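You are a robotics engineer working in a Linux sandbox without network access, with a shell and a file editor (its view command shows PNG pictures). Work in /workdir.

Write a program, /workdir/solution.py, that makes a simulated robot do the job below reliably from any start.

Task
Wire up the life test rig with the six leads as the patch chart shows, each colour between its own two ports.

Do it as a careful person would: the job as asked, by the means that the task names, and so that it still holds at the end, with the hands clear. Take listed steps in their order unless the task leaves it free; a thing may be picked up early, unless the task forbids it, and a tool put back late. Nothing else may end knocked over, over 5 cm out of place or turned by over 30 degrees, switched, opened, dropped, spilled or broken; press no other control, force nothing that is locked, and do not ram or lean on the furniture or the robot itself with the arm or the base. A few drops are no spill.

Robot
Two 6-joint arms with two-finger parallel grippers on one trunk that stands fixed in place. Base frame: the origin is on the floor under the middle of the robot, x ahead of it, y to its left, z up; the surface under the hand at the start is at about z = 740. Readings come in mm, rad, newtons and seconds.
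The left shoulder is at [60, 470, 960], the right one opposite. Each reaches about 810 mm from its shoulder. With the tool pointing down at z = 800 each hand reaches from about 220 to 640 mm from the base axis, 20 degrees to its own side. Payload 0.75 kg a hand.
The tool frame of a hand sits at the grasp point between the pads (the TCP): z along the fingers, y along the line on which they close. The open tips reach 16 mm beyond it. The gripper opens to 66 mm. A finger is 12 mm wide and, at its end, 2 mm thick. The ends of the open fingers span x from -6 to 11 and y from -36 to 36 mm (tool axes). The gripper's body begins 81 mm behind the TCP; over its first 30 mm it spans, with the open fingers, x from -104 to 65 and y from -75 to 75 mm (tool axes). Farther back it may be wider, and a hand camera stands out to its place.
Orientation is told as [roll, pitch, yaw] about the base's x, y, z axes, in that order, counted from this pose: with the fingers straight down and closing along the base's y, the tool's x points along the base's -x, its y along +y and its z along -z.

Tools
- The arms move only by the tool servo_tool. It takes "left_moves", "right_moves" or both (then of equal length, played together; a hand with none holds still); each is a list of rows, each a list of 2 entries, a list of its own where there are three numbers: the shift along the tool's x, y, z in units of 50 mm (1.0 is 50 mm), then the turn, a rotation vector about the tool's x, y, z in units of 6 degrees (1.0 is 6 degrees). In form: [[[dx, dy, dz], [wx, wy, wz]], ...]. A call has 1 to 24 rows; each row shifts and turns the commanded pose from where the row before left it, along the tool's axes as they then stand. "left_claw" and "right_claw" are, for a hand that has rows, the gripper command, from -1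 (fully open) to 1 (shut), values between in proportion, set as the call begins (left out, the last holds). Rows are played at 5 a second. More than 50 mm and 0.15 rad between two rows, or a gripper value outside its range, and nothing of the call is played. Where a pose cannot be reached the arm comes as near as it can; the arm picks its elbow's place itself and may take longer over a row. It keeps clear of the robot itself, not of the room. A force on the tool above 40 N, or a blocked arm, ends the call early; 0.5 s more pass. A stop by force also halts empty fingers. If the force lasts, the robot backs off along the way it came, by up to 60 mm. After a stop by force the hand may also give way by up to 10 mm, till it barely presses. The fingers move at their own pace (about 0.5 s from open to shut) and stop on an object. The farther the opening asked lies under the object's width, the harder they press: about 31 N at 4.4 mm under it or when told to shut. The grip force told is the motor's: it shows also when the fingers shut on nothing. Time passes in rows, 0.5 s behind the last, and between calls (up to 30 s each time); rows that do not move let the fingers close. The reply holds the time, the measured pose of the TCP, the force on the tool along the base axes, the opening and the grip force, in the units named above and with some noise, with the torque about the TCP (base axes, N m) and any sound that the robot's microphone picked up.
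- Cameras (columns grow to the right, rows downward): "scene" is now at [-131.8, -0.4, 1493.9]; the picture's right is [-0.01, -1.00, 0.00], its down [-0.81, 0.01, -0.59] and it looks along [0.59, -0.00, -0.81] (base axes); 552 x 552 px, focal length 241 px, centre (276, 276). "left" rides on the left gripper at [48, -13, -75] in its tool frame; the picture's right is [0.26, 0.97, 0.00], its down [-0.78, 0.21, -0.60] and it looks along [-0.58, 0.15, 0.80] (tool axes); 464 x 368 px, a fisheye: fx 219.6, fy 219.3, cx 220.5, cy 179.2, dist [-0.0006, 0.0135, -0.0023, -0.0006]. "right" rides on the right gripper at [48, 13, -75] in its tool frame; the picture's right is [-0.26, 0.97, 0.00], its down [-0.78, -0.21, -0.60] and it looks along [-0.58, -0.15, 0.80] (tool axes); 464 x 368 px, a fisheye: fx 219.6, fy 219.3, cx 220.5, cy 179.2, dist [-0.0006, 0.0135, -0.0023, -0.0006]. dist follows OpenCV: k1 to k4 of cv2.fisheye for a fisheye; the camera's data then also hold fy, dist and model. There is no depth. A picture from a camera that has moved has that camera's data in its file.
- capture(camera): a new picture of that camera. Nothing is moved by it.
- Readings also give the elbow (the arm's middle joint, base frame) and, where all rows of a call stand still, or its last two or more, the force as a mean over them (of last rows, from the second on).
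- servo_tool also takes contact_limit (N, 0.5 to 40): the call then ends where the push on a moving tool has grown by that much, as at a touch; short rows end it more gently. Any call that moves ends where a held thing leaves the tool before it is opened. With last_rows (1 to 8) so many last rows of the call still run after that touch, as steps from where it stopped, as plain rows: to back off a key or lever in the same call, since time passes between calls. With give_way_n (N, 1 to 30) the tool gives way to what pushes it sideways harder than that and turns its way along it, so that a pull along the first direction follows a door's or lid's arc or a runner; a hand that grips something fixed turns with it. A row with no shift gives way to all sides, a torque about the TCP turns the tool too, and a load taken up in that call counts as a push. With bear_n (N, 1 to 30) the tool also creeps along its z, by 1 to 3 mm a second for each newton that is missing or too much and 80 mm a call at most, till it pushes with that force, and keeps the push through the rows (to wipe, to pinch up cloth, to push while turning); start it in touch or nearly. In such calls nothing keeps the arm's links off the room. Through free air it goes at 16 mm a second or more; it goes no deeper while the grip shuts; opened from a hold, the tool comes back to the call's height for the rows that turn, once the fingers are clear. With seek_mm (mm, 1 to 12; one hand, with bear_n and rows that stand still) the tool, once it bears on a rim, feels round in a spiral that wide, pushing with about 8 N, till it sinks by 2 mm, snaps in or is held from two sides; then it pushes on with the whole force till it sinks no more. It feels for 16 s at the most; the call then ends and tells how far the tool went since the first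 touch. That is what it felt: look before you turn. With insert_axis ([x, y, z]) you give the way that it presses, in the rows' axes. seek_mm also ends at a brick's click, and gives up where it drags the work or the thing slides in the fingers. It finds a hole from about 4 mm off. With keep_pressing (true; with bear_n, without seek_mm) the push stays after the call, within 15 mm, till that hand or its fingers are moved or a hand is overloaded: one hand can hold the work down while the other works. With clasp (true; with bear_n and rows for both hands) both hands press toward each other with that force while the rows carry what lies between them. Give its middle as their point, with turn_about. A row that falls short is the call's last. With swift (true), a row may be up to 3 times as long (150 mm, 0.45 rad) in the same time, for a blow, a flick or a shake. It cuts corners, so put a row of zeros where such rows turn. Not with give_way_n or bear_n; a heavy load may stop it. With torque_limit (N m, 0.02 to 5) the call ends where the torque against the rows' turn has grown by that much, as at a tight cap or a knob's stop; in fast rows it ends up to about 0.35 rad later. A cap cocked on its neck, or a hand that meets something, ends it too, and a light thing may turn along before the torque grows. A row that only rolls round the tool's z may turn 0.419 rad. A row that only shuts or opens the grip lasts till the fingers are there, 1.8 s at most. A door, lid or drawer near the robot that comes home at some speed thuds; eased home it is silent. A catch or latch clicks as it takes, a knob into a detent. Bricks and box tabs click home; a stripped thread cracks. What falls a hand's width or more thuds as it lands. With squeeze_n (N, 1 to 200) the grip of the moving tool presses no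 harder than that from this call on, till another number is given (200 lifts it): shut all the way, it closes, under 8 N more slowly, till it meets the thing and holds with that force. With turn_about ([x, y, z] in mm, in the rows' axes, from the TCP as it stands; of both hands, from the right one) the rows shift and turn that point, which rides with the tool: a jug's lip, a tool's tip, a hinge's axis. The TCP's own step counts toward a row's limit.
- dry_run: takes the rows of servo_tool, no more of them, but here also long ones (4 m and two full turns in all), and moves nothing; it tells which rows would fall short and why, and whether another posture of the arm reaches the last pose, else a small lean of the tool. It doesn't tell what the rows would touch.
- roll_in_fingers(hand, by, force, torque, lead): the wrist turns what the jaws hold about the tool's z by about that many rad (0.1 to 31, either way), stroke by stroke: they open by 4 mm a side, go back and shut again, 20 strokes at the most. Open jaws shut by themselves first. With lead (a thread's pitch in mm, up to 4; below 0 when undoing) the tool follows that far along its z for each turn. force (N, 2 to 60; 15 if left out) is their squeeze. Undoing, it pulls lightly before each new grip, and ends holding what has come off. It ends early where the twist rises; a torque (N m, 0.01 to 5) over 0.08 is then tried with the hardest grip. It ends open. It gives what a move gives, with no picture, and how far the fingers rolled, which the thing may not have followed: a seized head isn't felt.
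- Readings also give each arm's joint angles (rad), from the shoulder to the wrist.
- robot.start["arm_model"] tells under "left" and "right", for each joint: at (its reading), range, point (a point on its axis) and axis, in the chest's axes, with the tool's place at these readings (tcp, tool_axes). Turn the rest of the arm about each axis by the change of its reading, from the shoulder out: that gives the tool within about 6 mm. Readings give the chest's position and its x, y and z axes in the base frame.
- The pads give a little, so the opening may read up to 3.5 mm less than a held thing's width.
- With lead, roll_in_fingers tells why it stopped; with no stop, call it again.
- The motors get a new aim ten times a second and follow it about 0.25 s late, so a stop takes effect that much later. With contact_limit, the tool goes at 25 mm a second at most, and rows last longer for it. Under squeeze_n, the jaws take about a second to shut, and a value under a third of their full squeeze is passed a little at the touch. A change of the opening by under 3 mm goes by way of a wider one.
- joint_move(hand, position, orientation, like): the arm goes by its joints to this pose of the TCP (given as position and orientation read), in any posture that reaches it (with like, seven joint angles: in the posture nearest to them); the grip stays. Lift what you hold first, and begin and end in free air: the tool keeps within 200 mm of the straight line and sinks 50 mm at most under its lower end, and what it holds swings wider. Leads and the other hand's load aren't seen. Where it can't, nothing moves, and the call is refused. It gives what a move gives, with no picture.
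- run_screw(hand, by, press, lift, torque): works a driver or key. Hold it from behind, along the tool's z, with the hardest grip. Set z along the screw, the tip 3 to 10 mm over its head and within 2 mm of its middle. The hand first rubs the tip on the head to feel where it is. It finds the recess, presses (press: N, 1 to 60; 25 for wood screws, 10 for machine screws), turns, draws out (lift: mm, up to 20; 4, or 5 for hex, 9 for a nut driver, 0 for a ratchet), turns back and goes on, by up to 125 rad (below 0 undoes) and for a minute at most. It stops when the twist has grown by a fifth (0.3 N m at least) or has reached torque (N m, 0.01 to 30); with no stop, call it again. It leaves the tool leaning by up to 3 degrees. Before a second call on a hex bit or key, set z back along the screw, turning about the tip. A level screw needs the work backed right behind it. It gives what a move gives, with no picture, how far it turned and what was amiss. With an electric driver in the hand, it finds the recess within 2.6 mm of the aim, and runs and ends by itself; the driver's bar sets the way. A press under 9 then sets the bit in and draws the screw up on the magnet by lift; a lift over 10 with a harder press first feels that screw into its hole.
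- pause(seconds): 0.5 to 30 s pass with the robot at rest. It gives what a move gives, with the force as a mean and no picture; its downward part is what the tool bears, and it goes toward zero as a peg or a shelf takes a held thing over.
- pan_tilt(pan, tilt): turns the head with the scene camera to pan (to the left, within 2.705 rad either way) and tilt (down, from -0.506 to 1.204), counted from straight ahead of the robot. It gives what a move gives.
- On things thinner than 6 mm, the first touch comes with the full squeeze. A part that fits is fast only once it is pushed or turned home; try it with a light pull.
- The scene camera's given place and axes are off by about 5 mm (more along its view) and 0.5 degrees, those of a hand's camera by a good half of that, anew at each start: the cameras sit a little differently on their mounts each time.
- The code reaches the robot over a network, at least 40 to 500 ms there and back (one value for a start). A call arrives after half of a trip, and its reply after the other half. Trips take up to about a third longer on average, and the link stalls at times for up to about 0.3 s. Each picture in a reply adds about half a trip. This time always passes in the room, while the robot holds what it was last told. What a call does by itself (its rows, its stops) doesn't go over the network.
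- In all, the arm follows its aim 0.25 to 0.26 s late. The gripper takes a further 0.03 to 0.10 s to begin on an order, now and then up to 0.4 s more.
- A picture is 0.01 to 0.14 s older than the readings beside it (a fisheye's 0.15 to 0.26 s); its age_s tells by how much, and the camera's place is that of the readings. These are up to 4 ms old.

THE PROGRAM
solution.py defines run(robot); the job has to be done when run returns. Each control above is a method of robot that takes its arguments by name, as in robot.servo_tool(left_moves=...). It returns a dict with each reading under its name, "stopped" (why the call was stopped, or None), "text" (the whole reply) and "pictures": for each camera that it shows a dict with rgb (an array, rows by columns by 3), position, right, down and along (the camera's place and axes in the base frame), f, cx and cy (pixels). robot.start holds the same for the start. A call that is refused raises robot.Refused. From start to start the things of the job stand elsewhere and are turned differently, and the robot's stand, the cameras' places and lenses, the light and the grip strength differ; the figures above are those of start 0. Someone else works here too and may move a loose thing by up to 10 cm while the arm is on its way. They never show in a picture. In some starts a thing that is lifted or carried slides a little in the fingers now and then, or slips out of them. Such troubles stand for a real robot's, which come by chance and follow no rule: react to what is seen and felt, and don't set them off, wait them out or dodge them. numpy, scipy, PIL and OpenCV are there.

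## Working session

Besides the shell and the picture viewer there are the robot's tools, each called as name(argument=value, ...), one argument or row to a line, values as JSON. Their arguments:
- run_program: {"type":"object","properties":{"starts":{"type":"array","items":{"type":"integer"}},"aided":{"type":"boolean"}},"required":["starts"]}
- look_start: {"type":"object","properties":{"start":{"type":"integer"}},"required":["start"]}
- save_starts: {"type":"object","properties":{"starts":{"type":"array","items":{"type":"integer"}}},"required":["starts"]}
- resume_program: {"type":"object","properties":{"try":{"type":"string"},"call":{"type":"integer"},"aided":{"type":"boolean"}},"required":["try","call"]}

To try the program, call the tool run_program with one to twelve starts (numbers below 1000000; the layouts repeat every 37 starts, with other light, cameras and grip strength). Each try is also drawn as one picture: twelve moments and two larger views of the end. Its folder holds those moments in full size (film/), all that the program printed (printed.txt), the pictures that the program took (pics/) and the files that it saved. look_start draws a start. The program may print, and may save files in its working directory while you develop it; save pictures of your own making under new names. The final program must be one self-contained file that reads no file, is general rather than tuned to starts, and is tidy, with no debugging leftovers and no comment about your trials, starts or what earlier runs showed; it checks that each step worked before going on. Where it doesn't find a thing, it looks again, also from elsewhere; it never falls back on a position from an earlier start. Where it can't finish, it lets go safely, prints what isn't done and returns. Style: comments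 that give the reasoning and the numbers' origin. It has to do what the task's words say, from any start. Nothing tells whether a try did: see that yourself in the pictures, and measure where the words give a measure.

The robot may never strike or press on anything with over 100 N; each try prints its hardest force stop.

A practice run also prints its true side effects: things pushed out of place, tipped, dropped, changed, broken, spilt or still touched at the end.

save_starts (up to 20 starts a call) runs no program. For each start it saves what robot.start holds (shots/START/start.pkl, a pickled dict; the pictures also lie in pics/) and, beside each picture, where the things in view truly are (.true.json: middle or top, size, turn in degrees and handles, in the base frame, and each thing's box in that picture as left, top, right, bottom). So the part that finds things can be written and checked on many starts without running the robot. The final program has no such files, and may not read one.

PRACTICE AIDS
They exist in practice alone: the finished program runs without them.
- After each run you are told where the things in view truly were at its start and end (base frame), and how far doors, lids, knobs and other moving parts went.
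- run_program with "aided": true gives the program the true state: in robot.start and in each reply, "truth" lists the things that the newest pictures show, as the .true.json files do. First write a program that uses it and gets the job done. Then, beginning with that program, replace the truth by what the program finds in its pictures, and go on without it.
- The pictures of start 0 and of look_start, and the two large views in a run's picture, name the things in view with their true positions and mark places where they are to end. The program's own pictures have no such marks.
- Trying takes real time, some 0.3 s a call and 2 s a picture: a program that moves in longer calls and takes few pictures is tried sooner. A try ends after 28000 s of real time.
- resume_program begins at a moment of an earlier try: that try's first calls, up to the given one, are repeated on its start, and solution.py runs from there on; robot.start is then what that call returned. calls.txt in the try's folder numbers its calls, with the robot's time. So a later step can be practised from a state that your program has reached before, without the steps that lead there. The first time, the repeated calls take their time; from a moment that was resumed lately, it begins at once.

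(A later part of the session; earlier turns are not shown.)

run_program(
  starts=[7,1,3,10,11],
  aided=true,
)

```text
start 7: the program ran to its end; ended at 39 s after 46 calls; force stops 0; side effects: lt blue lead b is still touched; picture: runs/026_start7/film.png
truly, at the start (base frame, mm): red lead middle [329.0, 236.0, 743.0]; red plug middle [208.0, 277.0, 746.0], turned -100.0 degrees; red plug middle [201.0, 239.0, 746.0], turned -99.0 degrees; green lead middle [428.0, -469.0, 743.0]; green plug middle [310.0, -418.0, 746.0], turned -105.0 degrees; green plug middle [300.0, -454.0, 746.0], turned -105.0 degrees; black lead middle [438.0, -228.0, 743.0]; black plug middle [307.0, -231.0, 746.0], turned -64.0 degrees; black plug middle [324.0, -265.0, 746.0], turned -64.0 degrees; yellow lead middle [486.0, 361.0, 743.0]; yellow plug middle [371.0, 417.0, 746.0], turned -108.0 degrees; yellow plug middle [359.0, 381.0, 746.0], turned -108.0 degrees; blue lead middle [350.0, 178.0, 744.0]; blue plug middle [219.0, 154.0, 746.0], turned -75.0 degrees; blue plug middle [239.0, 130.0, 746.0], turned -81.0 degrees; white lead middle [464.0, -370.0, 743.0]
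truly, at the end (base frame, mm): red lead middle [329.0, 236.0, 743.0]; green lead middle [428.0, -469.0, 743.0]; green plug middle [310.0, -418.0, 746.0], turned -105.0 degrees; green plug middle [300.0, -454.0, 746.0], turned -105.0 degrees; black lead middle [438.0, -228.0, 743.0]; black plug middle [307.0, -231.0, 746.0], turned -64.0 degrees; black plug middle [324.0, -265.0, 746.0], turned -64.0 degrees; yellow lead middle [486.0, 361.0, 743.0]; yellow plug middle [371.0, 417.0, 746.0], turned -108.0 degrees; yellow plug middle [359.0, 381.0, 746.0], turned -108.0 degrees; blue lead middle [390.0, 12.0, 811.0]; blue plug middle [369.0, 215.0, 749.0], turned 98.0 degrees; blue plug middle [367.0, -68.0, 896.0], turned -150.0 degrees; white lead middle [464.0, -370.0, 743.0]; white plug middle [343.0, -329.0, 746.0], turned -100.0 degrees; white plug middle [336.0, -367.0, 746.0], turned -100.0 degrees

start 1: the program ran to its end; ended at 25 s after 19 calls; force stops 0; side effects: lt red lead a is still touched; picture: runs/026_start1/film.png
truly, at the start (base frame, mm): red lead middle [366.0, 350.0, 743.0]; red plug middle [262.0, 426.0, 746.0], turned -114.0 degrees; red plug middle [246.0, 391.0, 746.0], turned -116.0 degrees; green lead middle [485.0, -427.0, 743.0]; green plug middle [390.0, -340.0, 747.0], turned -125.0 degrees; green plug middle [369.0, -372.0, 746.0], turned -124.0 degrees; black lead middle [375.0, -151.0, 743.0]; black plug middle [251.0, -111.0, 746.0], turned -91.0 degrees; black plug middle [250.0, -149.0, 746.0], turned -91.0 degrees; yellow lead middle [506.0, 536.0, 743.0]; yellow plug middle [378.0, 530.0, 746.0], turned -79.0 degrees; yellow plug middle [385.0, 493.0, 746.0], turned -79.0 degrees; blue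 lead middle [375.0, 372.0, 744.0]; blue plug middle [263.0, 310.0, 747.0], turned -51.0 degrees; blue plug middle [288.0, 279.0, 746.0], turned -59.0 degrees; white lead middle [374.0, -316.0, 743.0]
truly, at the end (base frame, mm): red lead middle [366.0, 350.0, 743.0]; red plug middle [262.0, 425.0, 747.0], turned -111.0 degrees; red plug middle [246.0, 391.0, 746.0], turned -116.0 degrees; green lead middle [485.0, -427.0, 743.0]; green plug middle [390.0, -340.0, 747.0], turned -125.0 degrees; green plug middle [369.0, -372.0, 746.0], turned -124.0 degrees; black lead middle [375.0, -151.0, 743.0]; black plug middle [251.0, -111.0, 746.0], turned -91.0 degrees; black plug middle [250.0, -149.0, 746.0], turned -91.0 degrees; yellow lead middle [506.0, 536.0, 743.0]; yellow plug middle [378.0, 530.0, 746.0], turned -79.0 degrees; blue lead middle [375.0, 372.0, 744.0]; blue plug middle [262.0, 310.0, 747.0], turned -50.0 degrees; blue plug middle [288.0, 279.0, 746.0], turned -59.0 degrees; white lead middle [374.0, -316.0, 743.0]; white plug middle [277.0, -232.0, 746.0], turned -123.0 degrees

start 3: the program ran to its end; ended at 25 s after 19 calls; force stops 0; side effects: lt yellow lead b is still touched; picture: runs/026_start3/film.png
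truly, at the start (base frame, mm): red lead middle [584.0, 478.0, 744.0]; red plug middle [466.0, 420.0, 746.0], turned -54.0 degrees; green lead middle [461.0, -328.0, 743.0]; green plug middle [331.0, -328.0, 746.0], turned -74.0 degrees; green plug middle [341.0, -364.0, 746.0], turned -74.0 degrees; black lead middle [500.0, -192.0, 748.0]; black plug middle [400.0, -114.0, 746.0], turned -120.0 degrees; black plug middle [381.0, -146.0, 746.0], turned -120.0 degrees; yellow lead middle [597.0, 471.0, 744.0]; yellow plug middle [484.0, 533.0, 746.0], turned -115.0 degrees; yellow plug middle [473.0, 498.0, 747.0], turned -110.0 degrees; blue lead middle [407.0, 350.0, 743.0]; blue plug middle [277.0, 352.0, 746.0], turned -74.0 degrees; blue plug middle [288.0, 315.0, 746.0], turned -74.0 degrees; white lead middle [616.0, -171.0, 743.0]; white plug middle [502.0, -230.0, 746.0], turned -54.0 degrees
truly, at the end (base frame, mm): red lead middle [584.0, 478.0, 744.0]; red plug middle [466.0, 420.0, 746.0], turned -54.0 degrees; red plug middle [496.0, 392.0, 746.0], turned -62.0 degrees; green lead middle [461.0, -328.0, 743.0]; green plug middle [331.0, -328.0, 746.0], turned -74.0 degrees; green plug middle [341.0, -364.0, 746.0], turned -74.0 degrees; black lead middle [500.0, -192.0, 748.0]; black plug middle [400.0, -114.0, 746.0], turned -120.0 degrees; black plug middle [381.0, -146.0, 746.0], turned -120.0 degrees; yellow lead middle [597.0, 471.0, 744.0]; yellow plug middle [484.0, 533.0, 746.0], turned -115.0 degrees; yellow plug middle [473.0, 498.0, 747.0], turned -110.0 degrees; blue lead middle [407.0, 350.0, 743.0]; blue plug middle [277.0, 352.0, 746.0], turned -74.0 degrees; blue plug middle [288.0, 315.0, 746.0], turned -74.0 degrees; white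 lead middle [616.0, -171.0, 743.0]

start 10: the program ran to its end; ended at 24 s after 19 calls; force stops 0; side effects: lt white lead b is still touched; picture: runs/026_start10/film.png
truly, at the start (base frame, mm): red lead middle [352.0, 322.0, 743.0]; red plug middle [247.0, 395.0, 746.0], turned -116.0 degrees; red plug middle [230.0, 361.0, 746.0], turned -116.0 degrees; green lead middle [438.0, -379.0, 743.0]; green plug middle [312.0, -344.0, 746.0], turned -95.0 degrees; green plug middle [312.0, -383.0, 746.0], turned -101.0 degrees; black lead middle [496.0, -178.0, 743.0]; black plug middle [384.0, -117.0, 746.0], turned -110.0 degrees; black plug middle [371.0, -153.0, 746.0], turned -110.0 degrees; yellow lead middle [463.0, 469.0, 743.0]; yellow plug middle [343.0, 513.0, 746.0], turned -101.0 degrees; yellow plug middle [335.0, 476.0, 746.0], turned -101.0 degrees; blue lead middle [379.0, 231.0, 743.0]; blue plug middle [271.0, 299.0, 746.0], turned -114.0 degrees; blue plug middle [256.0, 264.0, 746.0], turned -114.0 degrees; white lead middle [362.0, -331.0, 743.0]
truly, at the end (base frame, mm): red lead middle [352.0, 322.0, 743.0]; red plug middle [247.0, 395.0, 746.0], turned -116.0 degrees; red plug middle [230.0, 361.0, 746.0], turned -116.0 degrees; green lead middle [438.0, -379.0, 743.0]; green plug middle [312.0, -344.0, 746.0], turned -95.0 degrees; green plug middle [312.0, -383.0, 746.0], turned -101.0 degrees; black lead middle [496.0, -178.0, 743.0]; black plug middle [384.0, -117.0, 746.0], turned -110.0 degrees; black plug middle [371.0, -153.0, 746.0], turned -110.0 degrees; yellow lead middle [463.0, 469.0, 743.0]; yellow plug middle [343.0, 513.0, 746.0], turned -101.0 degrees; yellow plug middle [335.0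, 476.0, 746.0], turned -101.0 degrees; blue lead middle [379.0, 231.0, 743.0]; blue plug middle [271.0, 299.0, 746.0], turned -114.0 degrees; blue plug middle [256.0, 264.0, 746.0], turned -114.0 degrees; white lead middle [362.0, -331.0, 742.0]

start 11: the program ran to its end; ended at 38 s after 34 calls; force stops 0; side effects: lt blue lead a is still touched; picture: runs/026_start11/film.png
truly, at the start (base frame, mm): red lead middle [362.0, 303.0, 743.0]; red plug middle [257.0, 377.0, 746.0], turned -117.0 degrees; red plug middle [240.0, 343.0, 746.0], turned -117.0 degrees; green lead middle [359.0, -186.0, 743.0]; green plug middle [236.0, -222.0, 746.0], turned -65.0 degrees; green plug middle [252.0, -257.0, 746.0], turned -65.0 degrees; black lead middle [391.0, -81.0, 743.0]; black plug middle [282.0, -124.0, 746.0], turned -59.0 degrees; black plug middle [301.0, -157.0, 746.0], turned -59.0 degrees; yellow lead middle [366.0, 580.0, 743.0]; yellow plug middle [256.0, 515.0, 746.0], turned -51.0 degrees; yellow plug middle [279.0, 485.0, 746.0], turned -51.0 degrees; blue lead middle [397.0, 252.0, 744.0]; blue plug middle [285.0, 255.0, 746.0], turned -110.0 degrees; blue plug middle [272.0, 220.0, 746.0], turned -110.0 degrees; white lead middle [454.0, -307.0, 743.0]
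truly, at the end (base frame, mm): red lead middle [362.0, 303.0, 743.0]; red plug middle [257.0, 377.0, 746.0], turned -117.0 degrees; red plug middle [240.0, 343.0, 746.0], turned -117.0 degrees; green lead middle [359.0, -186.0, 743.0]; green plug middle [236.0, -222.0, 746.0], turned -65.0 degrees; green plug middle [252.0, -257.0, 746.0], turned -65.0 degrees; black lead middle [391.0, -81.0, 743.0]; black plug middle [282.0, -124.0, 746.0], turned -59.0 degrees; black plug middle [301.0, -157.0, 746.0], turned -59.0 degrees; yellow lead middle [366.0, 580.0, 743.0]; yellow plug middle [256.0, 515.0, 746.0], turned -51.0 degrees; yellow plug middle [279.0, 485.0, 746.0], turned -51.0 degrees; blue lead middle [417.0, 6.0, 828.0]; blue plug middle [365.0, -75.0, 892.0], turned -149.0 degrees; blue plug middle [372.0, 197.0, 792.0], turned 37.0 degrees; white lead middle [454.0, -307.0, 743.0]
```

```bash
cd /workdir; ls; wc -l src/*.py; cat src/a_geom.py src/b_arm.py
```

```text
__pycache__
ba.pkl
ba.py
ba2.py
boxes.pkl
crop.py
dev.py
errm.py
exp_pick.py
fake.py
held.pkl
kin.py
lg.py
lib0.py
mk0.py
mk1.py
mk3.py
old
pics
rep.py
runs
sh.py
sheet.py
shots
solution.py
src
start0
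stiff.py
stiff2.py
t_blk.py
t_box.py
t_chart0.py
t_chart1.py
t_chart2.py
t_col.py
t_fin.py
t_front.py
t_hand.py
t_held.py
t_held2.py
t_held3.py
t_lay.py
t_maps.py
t_plug.py
t_raw.py
t_reach.py
t_seat.py
t_seat2.py
t_smoke.py
tpl0.pkl
tpl1.pkl
tpl2.pkl
tpl3.pkl
tpl4.pkl
trk.pkl
trk.py
v
zo.py
zoom.py
zz.py
  147 src/a_geom.py
  210 src/b_arm.py
  184 src/c_box.py
   40 src/d_survey.py
  120 src/e_plug.py
   95 src/f_chart.py
  143 src/g_hand.py
   34 src/h_held.py
  131 src/i_cell.py
  214 src/j_insert.py
  289 src/k_job.py
 1607 total
import base64
import functools
import itertools

import cv2
import numpy as np
from scipy import ndimage
from scipy.optimize import least_squares, linear_sum_assignment, minimize
from scipy.spatial import ConvexHull
from scipy.spatial.transform import Rotation

# ---------------------------------------------------------------------------
# Geometry. Lengths are in mm and angles in rad, in the base frame.
# ---------------------------------------------------------------------------
rad = np.radians
norm = np.linalg.norm
UP = np.array([0.0, 0.0, 1.0])
TABLE = 740.0  # height of the bench top


def rot_x(a):
    return np.array([[1, 0, 0], [0, np.cos(a), -np.sin(a)], [0, np.sin(a), np.cos(a)]])


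def rot_y(a):
    return np.array([[np.cos(a), 0, np.sin(a)], [0, 1, 0], [-np.sin(a), 0, np.cos(a)]])


def rot_z(a):
    return np.array([[np.cos(a), -np.sin(a), 0], [np.sin(a), np.cos(a), 0], [0, 0, 1]])


def rot_of(vector):
    return cv2.Rodrigues(np.array(vector, float))[0]


def vector_of(rotation):
    return Rotation.from_matrix(rotation).as_rotvec()


def wrap(a):
    return (a + np.pi) % (2 * np.pi) - np.pi


def unit(v):
    return v / (norm(v, axis=-1, keepdims=True) + 1e-12)


def heading(a):
    return np.stack([np.cos(a), np.sin(a), np.zeros_like(a, float)], -1)


def bearing(v):
    return np.arctan2(v[..., 1], v[..., 0])


def tool_axes(yaw, pitch=0.0, roll=0.0):
    """The tool's axes, as columns, for an orientation as the robot tells it."""
    return rot_z(yaw) @ rot_y(pitch) @ rot_x(roll) @ np.diag([-1.0, 1.0, -1.0])


class View:
    """A picture with its lens, seen from a pose (axes: right, down, along)."""

    def __init__(self, picture, position=None, axes=None):
        self.picture = picture
        self.rgb = picture["rgb"]
        if position is None:
            position = picture["position"]
            u, _, vt = np.linalg.svd(np.array([picture[k] for k in ("right", "down", "along")]).T)
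            axes = u @ vt
        self.position, self.axes = np.array(position, float), axes
        self.focal = np.array([picture["f"], picture.get("fy", picture["f"])])
        self.centre = np.array([picture["cx"], picture["cy"]])
        self.dist = picture["dist"] if picture.get("model") == "fisheye" else None

    def moved(self, change):
        """The same picture from a pose shifted by change[:3] and turned by change[3:]."""
        return View(self.picture, self.position + change[:3], rot_of(change[3:]) @ self.axes)

    def stretch(self, angle):
        a, k = angle * angle, self.dist
        return 1 + a * (k[0] + a * (k[1] + a * (k[2] + a * k[3])))

    def pixels(self, points):
        v = (np.asarray(points, float) - self.position) @ self.axes
        if self.dist is None:
            return self.centre + self.focal * v[..., :2] / np.maximum(v[..., 2:], 1e-3)
        r = np.hypot(v[..., :1], v[..., 1:2]) + 1e-9
        angle = np.minimum(np.arctan2(r, v[..., 2:]), 1.7)
        return self.centre + self.focal * v[..., :2] * (angle * self.stretch(angle) / r)

    def rays(self, pixels):
        p = (np.asarray(pixels, float) - self.centre) / self.focal
        if self.dist is None:
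            return unit(np.concatenate([p, np.ones_like(p[..., :1])], -1)) @ self.axes.T
        r = np.hypot(p[..., :1], p[..., 1:]) + 1e-9
        angle = r
        for _ in range(4):
            angle = r / self.stretch(angle)
        return np.concatenate([p * np.sin(angle) / r, np.cos(angle)], -1) @ self.axes.T

    def on_level(self, pixels, z):
        """Where the pixels' rays meet the level plane at height z."""
        d = self.rays(pixels)
        return self.position + d * (z - self.position[2]) / np.minimum(d[..., 2:], -1e-3)

    def shows(self, pixels, margin=0):
        """Which pixels lie in the picture; a fisheye's image circle ends 1.1 rad off its axis."""
        size = np.array(self.rgb.shape[1::-1])
        ok = np.all((pixels >= margin) & (pixels <= size - 1 - margin), -1)
        if self.dist is not None:
            ok &= norm(pixels - self.centre, axis=-1) < 1.1 * self.focal[0] - margin
        return ok

    def sample(self, image, points):
        """Values of an image at a two-dimensional array of points in space."""
        uv = self.pixels(points).astype(np.float32)
        return cv2.remap(image, uv, None, cv2.INTER_LINEAR, borderMode=cv2.BORDER_REPLICATE)

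    def grey(self):
        return self.rgb.astype(np.float32).mean(2)


class Solid:
    """A convex thing, given by its corners."""

    def __init__(self, corners):
        self.planes = np.unique(ConvexHull(corners).equations.round(6), axis=0)

    def heights(self, points):
        return np.asarray(points) @ self.planes[:, :3].T + self.planes[:, 3]

    def gap(self, points):
        """How far points lie outside, at least."""
        return functools.reduce(np.maximum, (points @ plane[:3] + plane[3] for plane in self.planes))

    def hides(self, eye, points, margin=0.0):
        start, end = self.heights(eye) - margin, self.heights(points) - margin
        crossing = start / np.where(np.abs(start - end) < 1e-9, 1e-9, start - end)
        enters = np.where(start > 0, np.where(end > 0, 2, crossing), 0).max(-1)
        leaves = np.where((start <= 0) & (end > 0), crossing, 1).min(-1)
        return enters < leaves


def corners(xs, ys, zs):
    return np.array(list(itertools.product(xs, ys, zs)), float)
# ---------------------------------------------------------------------------
# The arms: turn, shoulder, elbow, then a roll-pitch-roll wrist. Link lengths
# and ranges are those of robot.start["arm_model"].
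# ---------------------------------------------------------------------------
UPPER_ARM, FOREARM, HAND = 305.9, 300.0, 199.7
CRANK = np.arctan2(60, 300)  # the elbow sits 60 mm off the upper arm's line
# The elbow is straight at 0.2 rad; near there its friction reads as a force that stops the arm.
LOWEST = np.array([-3.0, -1.75, 0.55, -2.9, 0.27, -3.02])
HIGHEST = np.array([3.0, 1.17, 3.05, 2.9, 2.16, 3.02])
# What a plan keeps clear of those limits, so that a closer look may still shift a pose by 15 mm.
SPARE = np.array([0.1, 0.06, 0.18, 0.1, 0.07, 0.12])
# How far a joint's aim runs ahead of it when it turns backward and forward (friction and sag).
LEAD = np.array([[-3, -45, -10, -6, -6, -6], [3, -3, 2, 6, 6, 6]]) / 1000
STIFFNESS = np.array([130, 190, 400, 100, 130, 50.0])  # N m per rad, from how far pushed joints give
# Spread of what the readings get wrong: six joint zeros, the shoulder's place, and the camera's
# place and turn on its mount.
ARM_SPREAD = np.r_[0.01, 0.02, 0.03, 0.08, 0.05, 0.05, [3.0] * 3, [3.0] * 3, [0.007] * 3]


def chain(q):
    """The TCP (from the shoulder), the tool's axes, and each joint's place and axis."""
    turn = rot_z(q[0])
    elbow = turn @ rot_y(q[1] + CRANK)[:, 2] * UPPER_ARM
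    fore = turn @ rot_y(q[1] + q[2])
    wrist = elbow + fore[:, 2] * FOREARM
    rolled = fore @ rot_z(q[3])
    axes = rolled @ rot_y(q[4]) @ rot_z(q[5])
    places = np.array([np.zeros(3), np.zeros(3), elbow, wrist, wrist, wrist])
    spins = np.array([UP, turn[:, 1], turn[:, 1], fore[:, 2], rolled[:, 1], axes[:, 2]])
    return wrist + axes[:, 2] * HAND, axes, places, spins


def posture(tcp, axes):
    """Joint angles for one or many tool poses (from the shoulder), wrist bent forward; NaN if out of reach."""
    wrist = tcp - axes[..., 2] * HAND
    r = norm(wrist, axis=-1)
    r = np.where((r > 60) & (r < UPPER_ARM + FOREARM - 1), r, np.nan)
    lift = np.arccos((UPPER_ARM ** 2 + r * r - FOREARM ** 2) / (2 * UPPER_ARM * r))
    bend = np.arccos((r * r - UPPER_ARM ** 2 - FOREARM ** 2) / (2 * UPPER_ARM * FOREARM))
    turn, shoulder, elbow = bearing(wrist), np.arccos(wrist[..., 2] / r) - lift - CRANK, bend + CRANK
    pitch = (shoulder + elbow)[..., None]
    side, fore = heading(turn + np.pi / 2), np.sin(pitch) * heading(turn) + np.cos(pitch) * UP
    m = np.stack([np.cross(side, fore), side, fore], -2) @ axes
    return np.stack([turn, shoulder, elbow, bearing(m[..., 2]), np.arccos(np.clip(m[..., 2, 2], -1, 1)),
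                     np.arctan2(m[..., 2, 1], -m[..., 2, 0])], -1)


class Trouble(Exception):
    """A step did not work out; the job goes on from a fresh look."""


class Link:
    """The robot, with its newest readings and a count of the snaps that it has heard."""

    def __init__(self, robot):
        self.robot, self.readings, self.snaps = robot, robot.start, 0

    def call(self, name, **arguments):
        try:
            reply = getattr(self.robot, name)(**arguments)
        except self.robot.Refused as refusal:
            raise Trouble(f"the robot refused {name}: {refusal}") from None
        if "left_position" in reply:
            self.readings = reply
        self.snaps += any(line.startswith("heard") and "snap" in line for line in reply.get("text", "").splitlines())
        return reply

    def capture(self, camera):
        return self.call("capture", camera=camera)["pictures"][camera]


class Arm:
    """One arm. Joint angles are as read; poses are true ones, corrected by `error`."""

    def __init__(self, link, side):
        self.link, self.side = link, side
        self.sign = 1 if side == "right" else -1
        self.shoulder = np.add(link.readings["chest position"], link.readings["arm_model"][side]["point"][1])
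        self.error = np.zeros(len(ARM_SPREAD))
        self.lead = LEAD.copy()
        self.update()
        self.aim = self.q.copy()

    def reading(self, name):
        return self.link.readings[f"{self.side}_{name}"]

    def update(self):
        """Take the joint angles from the readings, sharpened by the steadier reading of the pose."""
        j = self.reading("joint angles")
        q = np.array([self.sign * j[0], j[1], j[3], self.sign * j[4], j[5], self.sign * j[6]])
        roll, pitch, yaw = self.reading("orientation")
        tcp, axes, places, spins = chain(q)
        jac = np.c_[np.cross(spins, tcp - places), HAND * spins].T
        miss = np.r_[self.reading("position") - self.shoulder - tcp, HAND * vector_of(tool_axes(yaw, pitch, roll) @ axes.T)]
        self.q = q + np.linalg.solve(jac.T @ jac + 50 ** 2 * np.eye(6), jac.T @ miss)

    def pose(self, q=None, error=None):
        error = self.error if error is None else error
        tcp, axes = chain((self.q if q is None else q) + error[:6])[:2]
        return self.shoulder + error[6:9] + tcp, axes

    def point(self, local, q=None):
        tcp, axes = self.pose(q)
        return tcp + np.asarray(local) @ axes.T

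    def view(self, picture, q=None, error=None):
        """A picture of this hand's camera, from where the camera truly was."""
        q, error = self.q if q is None else q, self.error if error is None else error
        told, (told_tcp, told_axes), (tcp, axes) = View(picture), chain(q)[:2], self.pose(q, error)
        mount = (told.position - self.shoulder - told_tcp) @ told_axes + error[9:12]
        return View(picture, tcp + axes @ mount, axes @ rot_of(error[12:]) @ told_axes.T @ told.axes)

    def look(self):
        # A picture can be 0.26 s older than the readings, so the arm must have come to rest.
        self.play([self.aim])
        return self.view(self.link.capture(self.side))

    def joints_for(self, tcp, axes, spare=SPARE):
        """Joint angles for one or many tool poses, and whether the arm reaches them."""
        q = posture(tcp - self.shoulder - self.error[6:9], axes) - self.error[:6]
        return q, np.all((q > LOWEST + spare) & (q < HIGHEST - spare), -1)

    def bring(self, q, local, place, along=None, toward=None, ease=(1, 1, 1, 0, 0, 0)):
        """Change q little, so that a point of the tool gets to a place, and its line `along` points
        `toward`. `ease` tells how freely each joint may take part. Near the stretched wrist, where
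        the plugs go in, this stays tame while a full pose would spin the forearm."""
        q, ease = np.array(q, float), np.array(ease, float)
        for _ in range(12):
            tcp, axes, places, spins = chain(q + self.error[:6])
            point = tcp + axes @ local
            jac, miss = np.cross(spins, point - places).T, place - self.shoulder - self.error[6:9] - point
            if along is not None:
                jac = np.r_[jac, 100 * np.cross(spins, axes @ along).T]
                miss = np.r_[miss, 100 * (toward - axes @ along)]
            jac = jac * ease
            step = ease * np.linalg.solve(jac.T @ jac + 9 * np.eye(6), jac.T @ miss)
            q += step * min(1, 0.3 / (np.abs(step).max() + 1e-9))
            if np.abs(step).max() < 1e-4:
                break
        return q

    def way(self, start, goal, step=30.0):
        """Joint angles from start to goal: the wrist turns evenly while the TCP goes straight."""
        a, b = self.pose(start)[0], self.pose(goal)[0]
        count = int(max(norm(b - a) / step, norm(goal - start) / 0.14)) + 1
        while True:
            way = [self.bring(start + (goal - start) * t, np.zeros(3), a + (b - a) * t) for t in np.arange(1, count) / count]
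            way = [q if q[2] > LOWEST[2] - 0.1 else start + (goal - start) * (i + 1) / count for i, q in enumerate(way)]
            if self.strain([start] + way + [goal]) < 1:
                return way + [goal]
            count += 1 + count // 5

    @staticmethod
    def rows(way):
        poses = [chain(q)[:2] for q in way]
        return [[list((p1 - p0) @ r0 / 50), list(vector_of(r0.T @ r1) / rad(6))]
                for (p0, r0), (p1, r1) in zip(poses, poses[1:])]

    def strain(self, way):
        """The longest row of a way, as a share of what is safe: 1 unit (50 mm) and 1.43 units (0.15 rad) are allowed."""
        return np.max(norm(self.rows(way), axis=2) / [0.95, 1.35])

    def play(self, way, opening=None, **options):
        """Aim at these joint angles in turn. Gives why the arm was stopped, or None."""
        way = [q for a, b in zip([self.aim, *way], way) for q in np.linspace(a, b, 2 + int(self.strain([a, b]) ** 1.3))[1:]]
        if opening is not None:
            options[self.side + "_claw"] = 1 - opening / 33
        for first in range(0, len(way), 24):
            part = list(way[first:first + 24])
            stopped = self.link.call("servo_tool", **{self.side + "_moves": self.rows([self.aim] + part)}, **options)["stopped"]
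            self.update()
            self.aim = np.array(self.q if stopped else part[-1])
            if stopped:
                return stopped
        return None

    def jump(self, q):
        """Go by the robot's own joint_move. Rows count from the commanded pose, which the robot
        does not tell; after this move it is known."""
        tcp, axes = chain(q)[:2]
        yaw, pitch, roll = Rotation.from_matrix(axes @ tool_axes(0)).as_euler("ZYX")
        stopped = self.link.call("joint_move", hand=self.side, position=list(self.shoulder + tcp), orientation=[roll, pitch, yaw],
                                 like=[self.sign * q[0], q[1], 0.0, q[2], self.sign * q[3], q[4], self.sign * q[5]])["stopped"]
        self.update()
        self.aim = np.array(self.q if stopped else q)

    def move(self, *goals, step=30.0, **options):
        """Go through these joint angles; at the last, each joint is aimed beyond its goal by what
        friction holds back. Gives why the arm was stopped, or None."""
        change = goals[-1] - ([self.q] + list(goals))[-2]
        side, joints = (change > 0).astype(int), np.arange(6)
        moving = (np.abs(change) > 0.0006) | (len(goals) > 1)
        aims = [self.aim] + [q + self.lead.mean(0) for q in goals[:-1]] + [np.where(moving, goals[-1] + self.lead[side, joints], self.aim)]
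        stopped = self.play([q for a, b in zip(aims, aims[1:]) for q in self.way(a, b, step)], **options)
        if not stopped:
            moving &= np.abs(change) > 0.01 * (len(goals) > 1)
            seen = np.clip(self.aim - self.q, LEAD[side, joints] - 0.015, LEAD[side, joints] + 0.015)
            self.lead[side[moving], joints[moving]] = seen[moving]
        return stopped

    def pushing(self, q, local, force):
        """The aim at which the arm, standing at q, puts this force (N) on a point of the tool."""
        tcp, axes, places, spins = chain(q)
        return q + np.cross(spins, tcp + axes @ local - places) @ force / 1000 / STIFFNESS

    def rest(self):
        """Aim where the arm stands, so that it stops pressing on what it touches."""
        self.lead = LEAD.copy()
        reach = norm(chain(self.q)[0][:2])
        return self.q + [0, -0.02 * reach / 650, -0.004, 0, 0, 0]
```

```bash
cd /workdir; cat solution.py; for s in 7 1 3 10 11; do echo "== $s"; tail -n 12 runs/026_start$s/log.txt | cut -c1-400; done
```

```text
import sys; sys.path.insert(0,'/workdir')
from dev import *
import dev
def run(robot):
    dev.L=link=DevLink(robot); cell=link.cell=Cell(link,mk())
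    import glob
    P={7:'blue',1:'red',3:'yellow',10:'white',11:'blue'}
    t=robot.start['truth']; x=[e for e in t if e['name']=='red lead'][0]['centre'][:2]
    s=min({7:(329,236),1:(366,350),3:(584,478),10:(352,322),11:(362,303)}.items(),key=lambda kv:norm(np.subtract(kv[1],x)))[0]
    for a in cell.arms: a.jump(cell.park_pose(a))
    link.call('pan_tilt',pan=0.0,tilt=0.94)
    st=sorted(glob.glob(f'/workdir/runs/025_start{s}/state*.pkl'),key=lambda s:int(s.split('state')[-1][:-4]))[0]
    restore(cell,st); cell.parked=set(cell.arms)
    for a in cell.arms: a.jump(cell.park_pose(a))
    L=cell.arms[0]
    if s==7:
        q0=np.array([-1.41,0.92,1.17,1.10,1.08,-1.85]); p0,R0=chain(q0)[:2]
        for z in (840,806):
          for x in (335,320,310,300,285,260):
            p=np.array([x,-70,z])-L.shoulder; hi=posture(p+[0,0,90],R0); q=posture(p,R0)
            r=link.call('dry_run',left_moves=L.rows([L.aim,(L.aim+hi)/2-[0,.2,0,0,0,0],hi,q])); link.say(x,z,q,r['text'][:420].replace('\n',' / '))
    job=Job(cell); col=P[s]
    try:
        plugs,ground=next(job.search(col,None)); plug=plugs[0]
        g=[Grasp(a) for a in cell.arms if Grasp(a).possible(cell.bench,[plug.place],[plug.angle])[0]] or job.givers(plug)
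        g=g[0]; arm=g.arm; job.pick(g,plug)
        tcp,ax=arm.pose(); out=unit((tcp-arm.shoulder)*[1,1,0]); r=norm((tcp-arm.shoulder)[:2])
        def pose(p):
            for pitch in (-0.5,-0.7,-0.9,-1.1,-0.3,0):
                q,ok=arm.joints_for(p,tool_axes(bearing(p-arm.shoulder),pitch))
                if ok: return q
        top=pose(np.r_[tcp[:2],TABLE+520]); link.say('top',top)
        arm.move(cell.raised(arm,arm.q),top,step=32)
        for k in range(3): tag('hang'); link.capture('scene'); link.call('pause',seconds=0.5)
        spot=np.array([300,-260*arm.sign,TABLE+520.]); arm.move(pose(spot),step=20)
        for k in range(5): tag('carry'); link.capture('scene')
        u=unit(np.array([0.2,arm.sign,0.]))
        arm.move(*[pose(spot*[1,1,0]+u*d+UP*(TABLE+h)) for d,h in ((20,450),(90,380),(220,280),(340,170))],step=25)
        tag('laid'); link.capture('scene'); tag('laid'); arm.look()
    except BaseException: link.say('CRASH',traceback.format_exc())
== 7
    #33 pic 4 scene hang
    #35 pic 5 scene hang
    #37 [32.1] l n=7 (298 264 1260) F (6.0 -7.0 10.0) op 11.80  
    #38 pic 6 scene carry
    #39 pic 7 scene carry
    #40 pic 8 scene carry
    #41 pic 9 scene carry
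    #42 pic 10 scene carry
    #43 [37.8] l n=22 (366 -68 907) F (-8.0 14.0 -1.00) op 11.80  
    #44 pic 11 scene laid
    #45 [38.7] l n=1 (366 -69 907) F (-8.0 14.0 0.00) op 11.80  
    #46 pic 12 left laid
== 1
                                  ~~~~~~~~^^
  File "/workdir/src/b_arm.py", line 116, in look
    return self.view(self.link.capture(self.side))
                     ~~~~~~~~~~~~~~~~~^^^^^^^^^^^
  File "/workdir/src/b_arm.py", line 69, in capture
    return self.call("capture", camera=camera)["pictures"][camera]
           ~~~~~~~~~^^^^^^^^^^^^^^^^^^^^^^^^^^
  File "/workdir/dev.py", line 51, in call
    if s.grip: p['extra']=(s.now.split()[0],*a.pose(),s.grip.tip,s.grip.along)
                           ~~~~~~~~~~~~~^^^
IndexError: list index out of range

== 3
                                  ~~~~~~~~^^
  File "/workdir/src/b_arm.py", line 116, in look
    return self.view(self.link.capture(self.side))
                     ~~~~~~~~~~~~~~~~~^^^^^^^^^^^
  File "/workdir/src/b_arm.py", line 69, in capture
    return self.call("capture", camera=camera)["pictures"][camera]
           ~~~~~~~~~^^^^^^^^^^^^^^^^^^^^^^^^^^
  File "/workdir/dev.py", line 51, in call
    if s.grip: p['extra']=(s.now.split()[0],*a.pose(),s.grip.tip,s.grip.along)
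                           ~~~~~~~~~~~~~^^^
IndexError: list index out of range

== 10
                                  ~~~~~~~~^^
  File "/workdir/src/b_arm.py", line 116, in look
    return self.view(self.link.capture(self.side))
                     ~~~~~~~~~~~~~~~~~^^^^^^^^^^^
  File "/workdir/src/b_arm.py", line 69, in capture
    return self.call("capture", camera=camera)["pictures"][camera]
           ~~~~~~~~~^^^^^^^^^^^^^^^^^^^^^^^^^^
  File "/workdir/dev.py", line 51, in call
    if s.grip: p['extra']=(s.now.split()[0],*a.pose(),s.grip.tip,s.grip.along)
                           ~~~~~~~~~~~~~^^^
IndexError: list index out of range

== 11
    #21 pic 4 scene hang
    #23 pic 5 scene hang
    #25 [30.6] l n=2 (292 254 1265) F (-6.0 4.0 -11.0) op 11.80  
    #26 pic 6 scene carry
    #27 pic 7 scene carry
    #28 pic 8 scene carry
    #29 pic 9 scene carry
    #30 pic 10 scene carry
    #31 [36.5] l n=21 (365 -73 910) F (-9.0 14.0 -1.00) op 11.70  
    #32 pic 11 scene laid
    #33 [37.6] l n=1 (366 -74 911) F (-8.0 15.0 0.00) op 11.70  
    #34 pic 12 left laid
```

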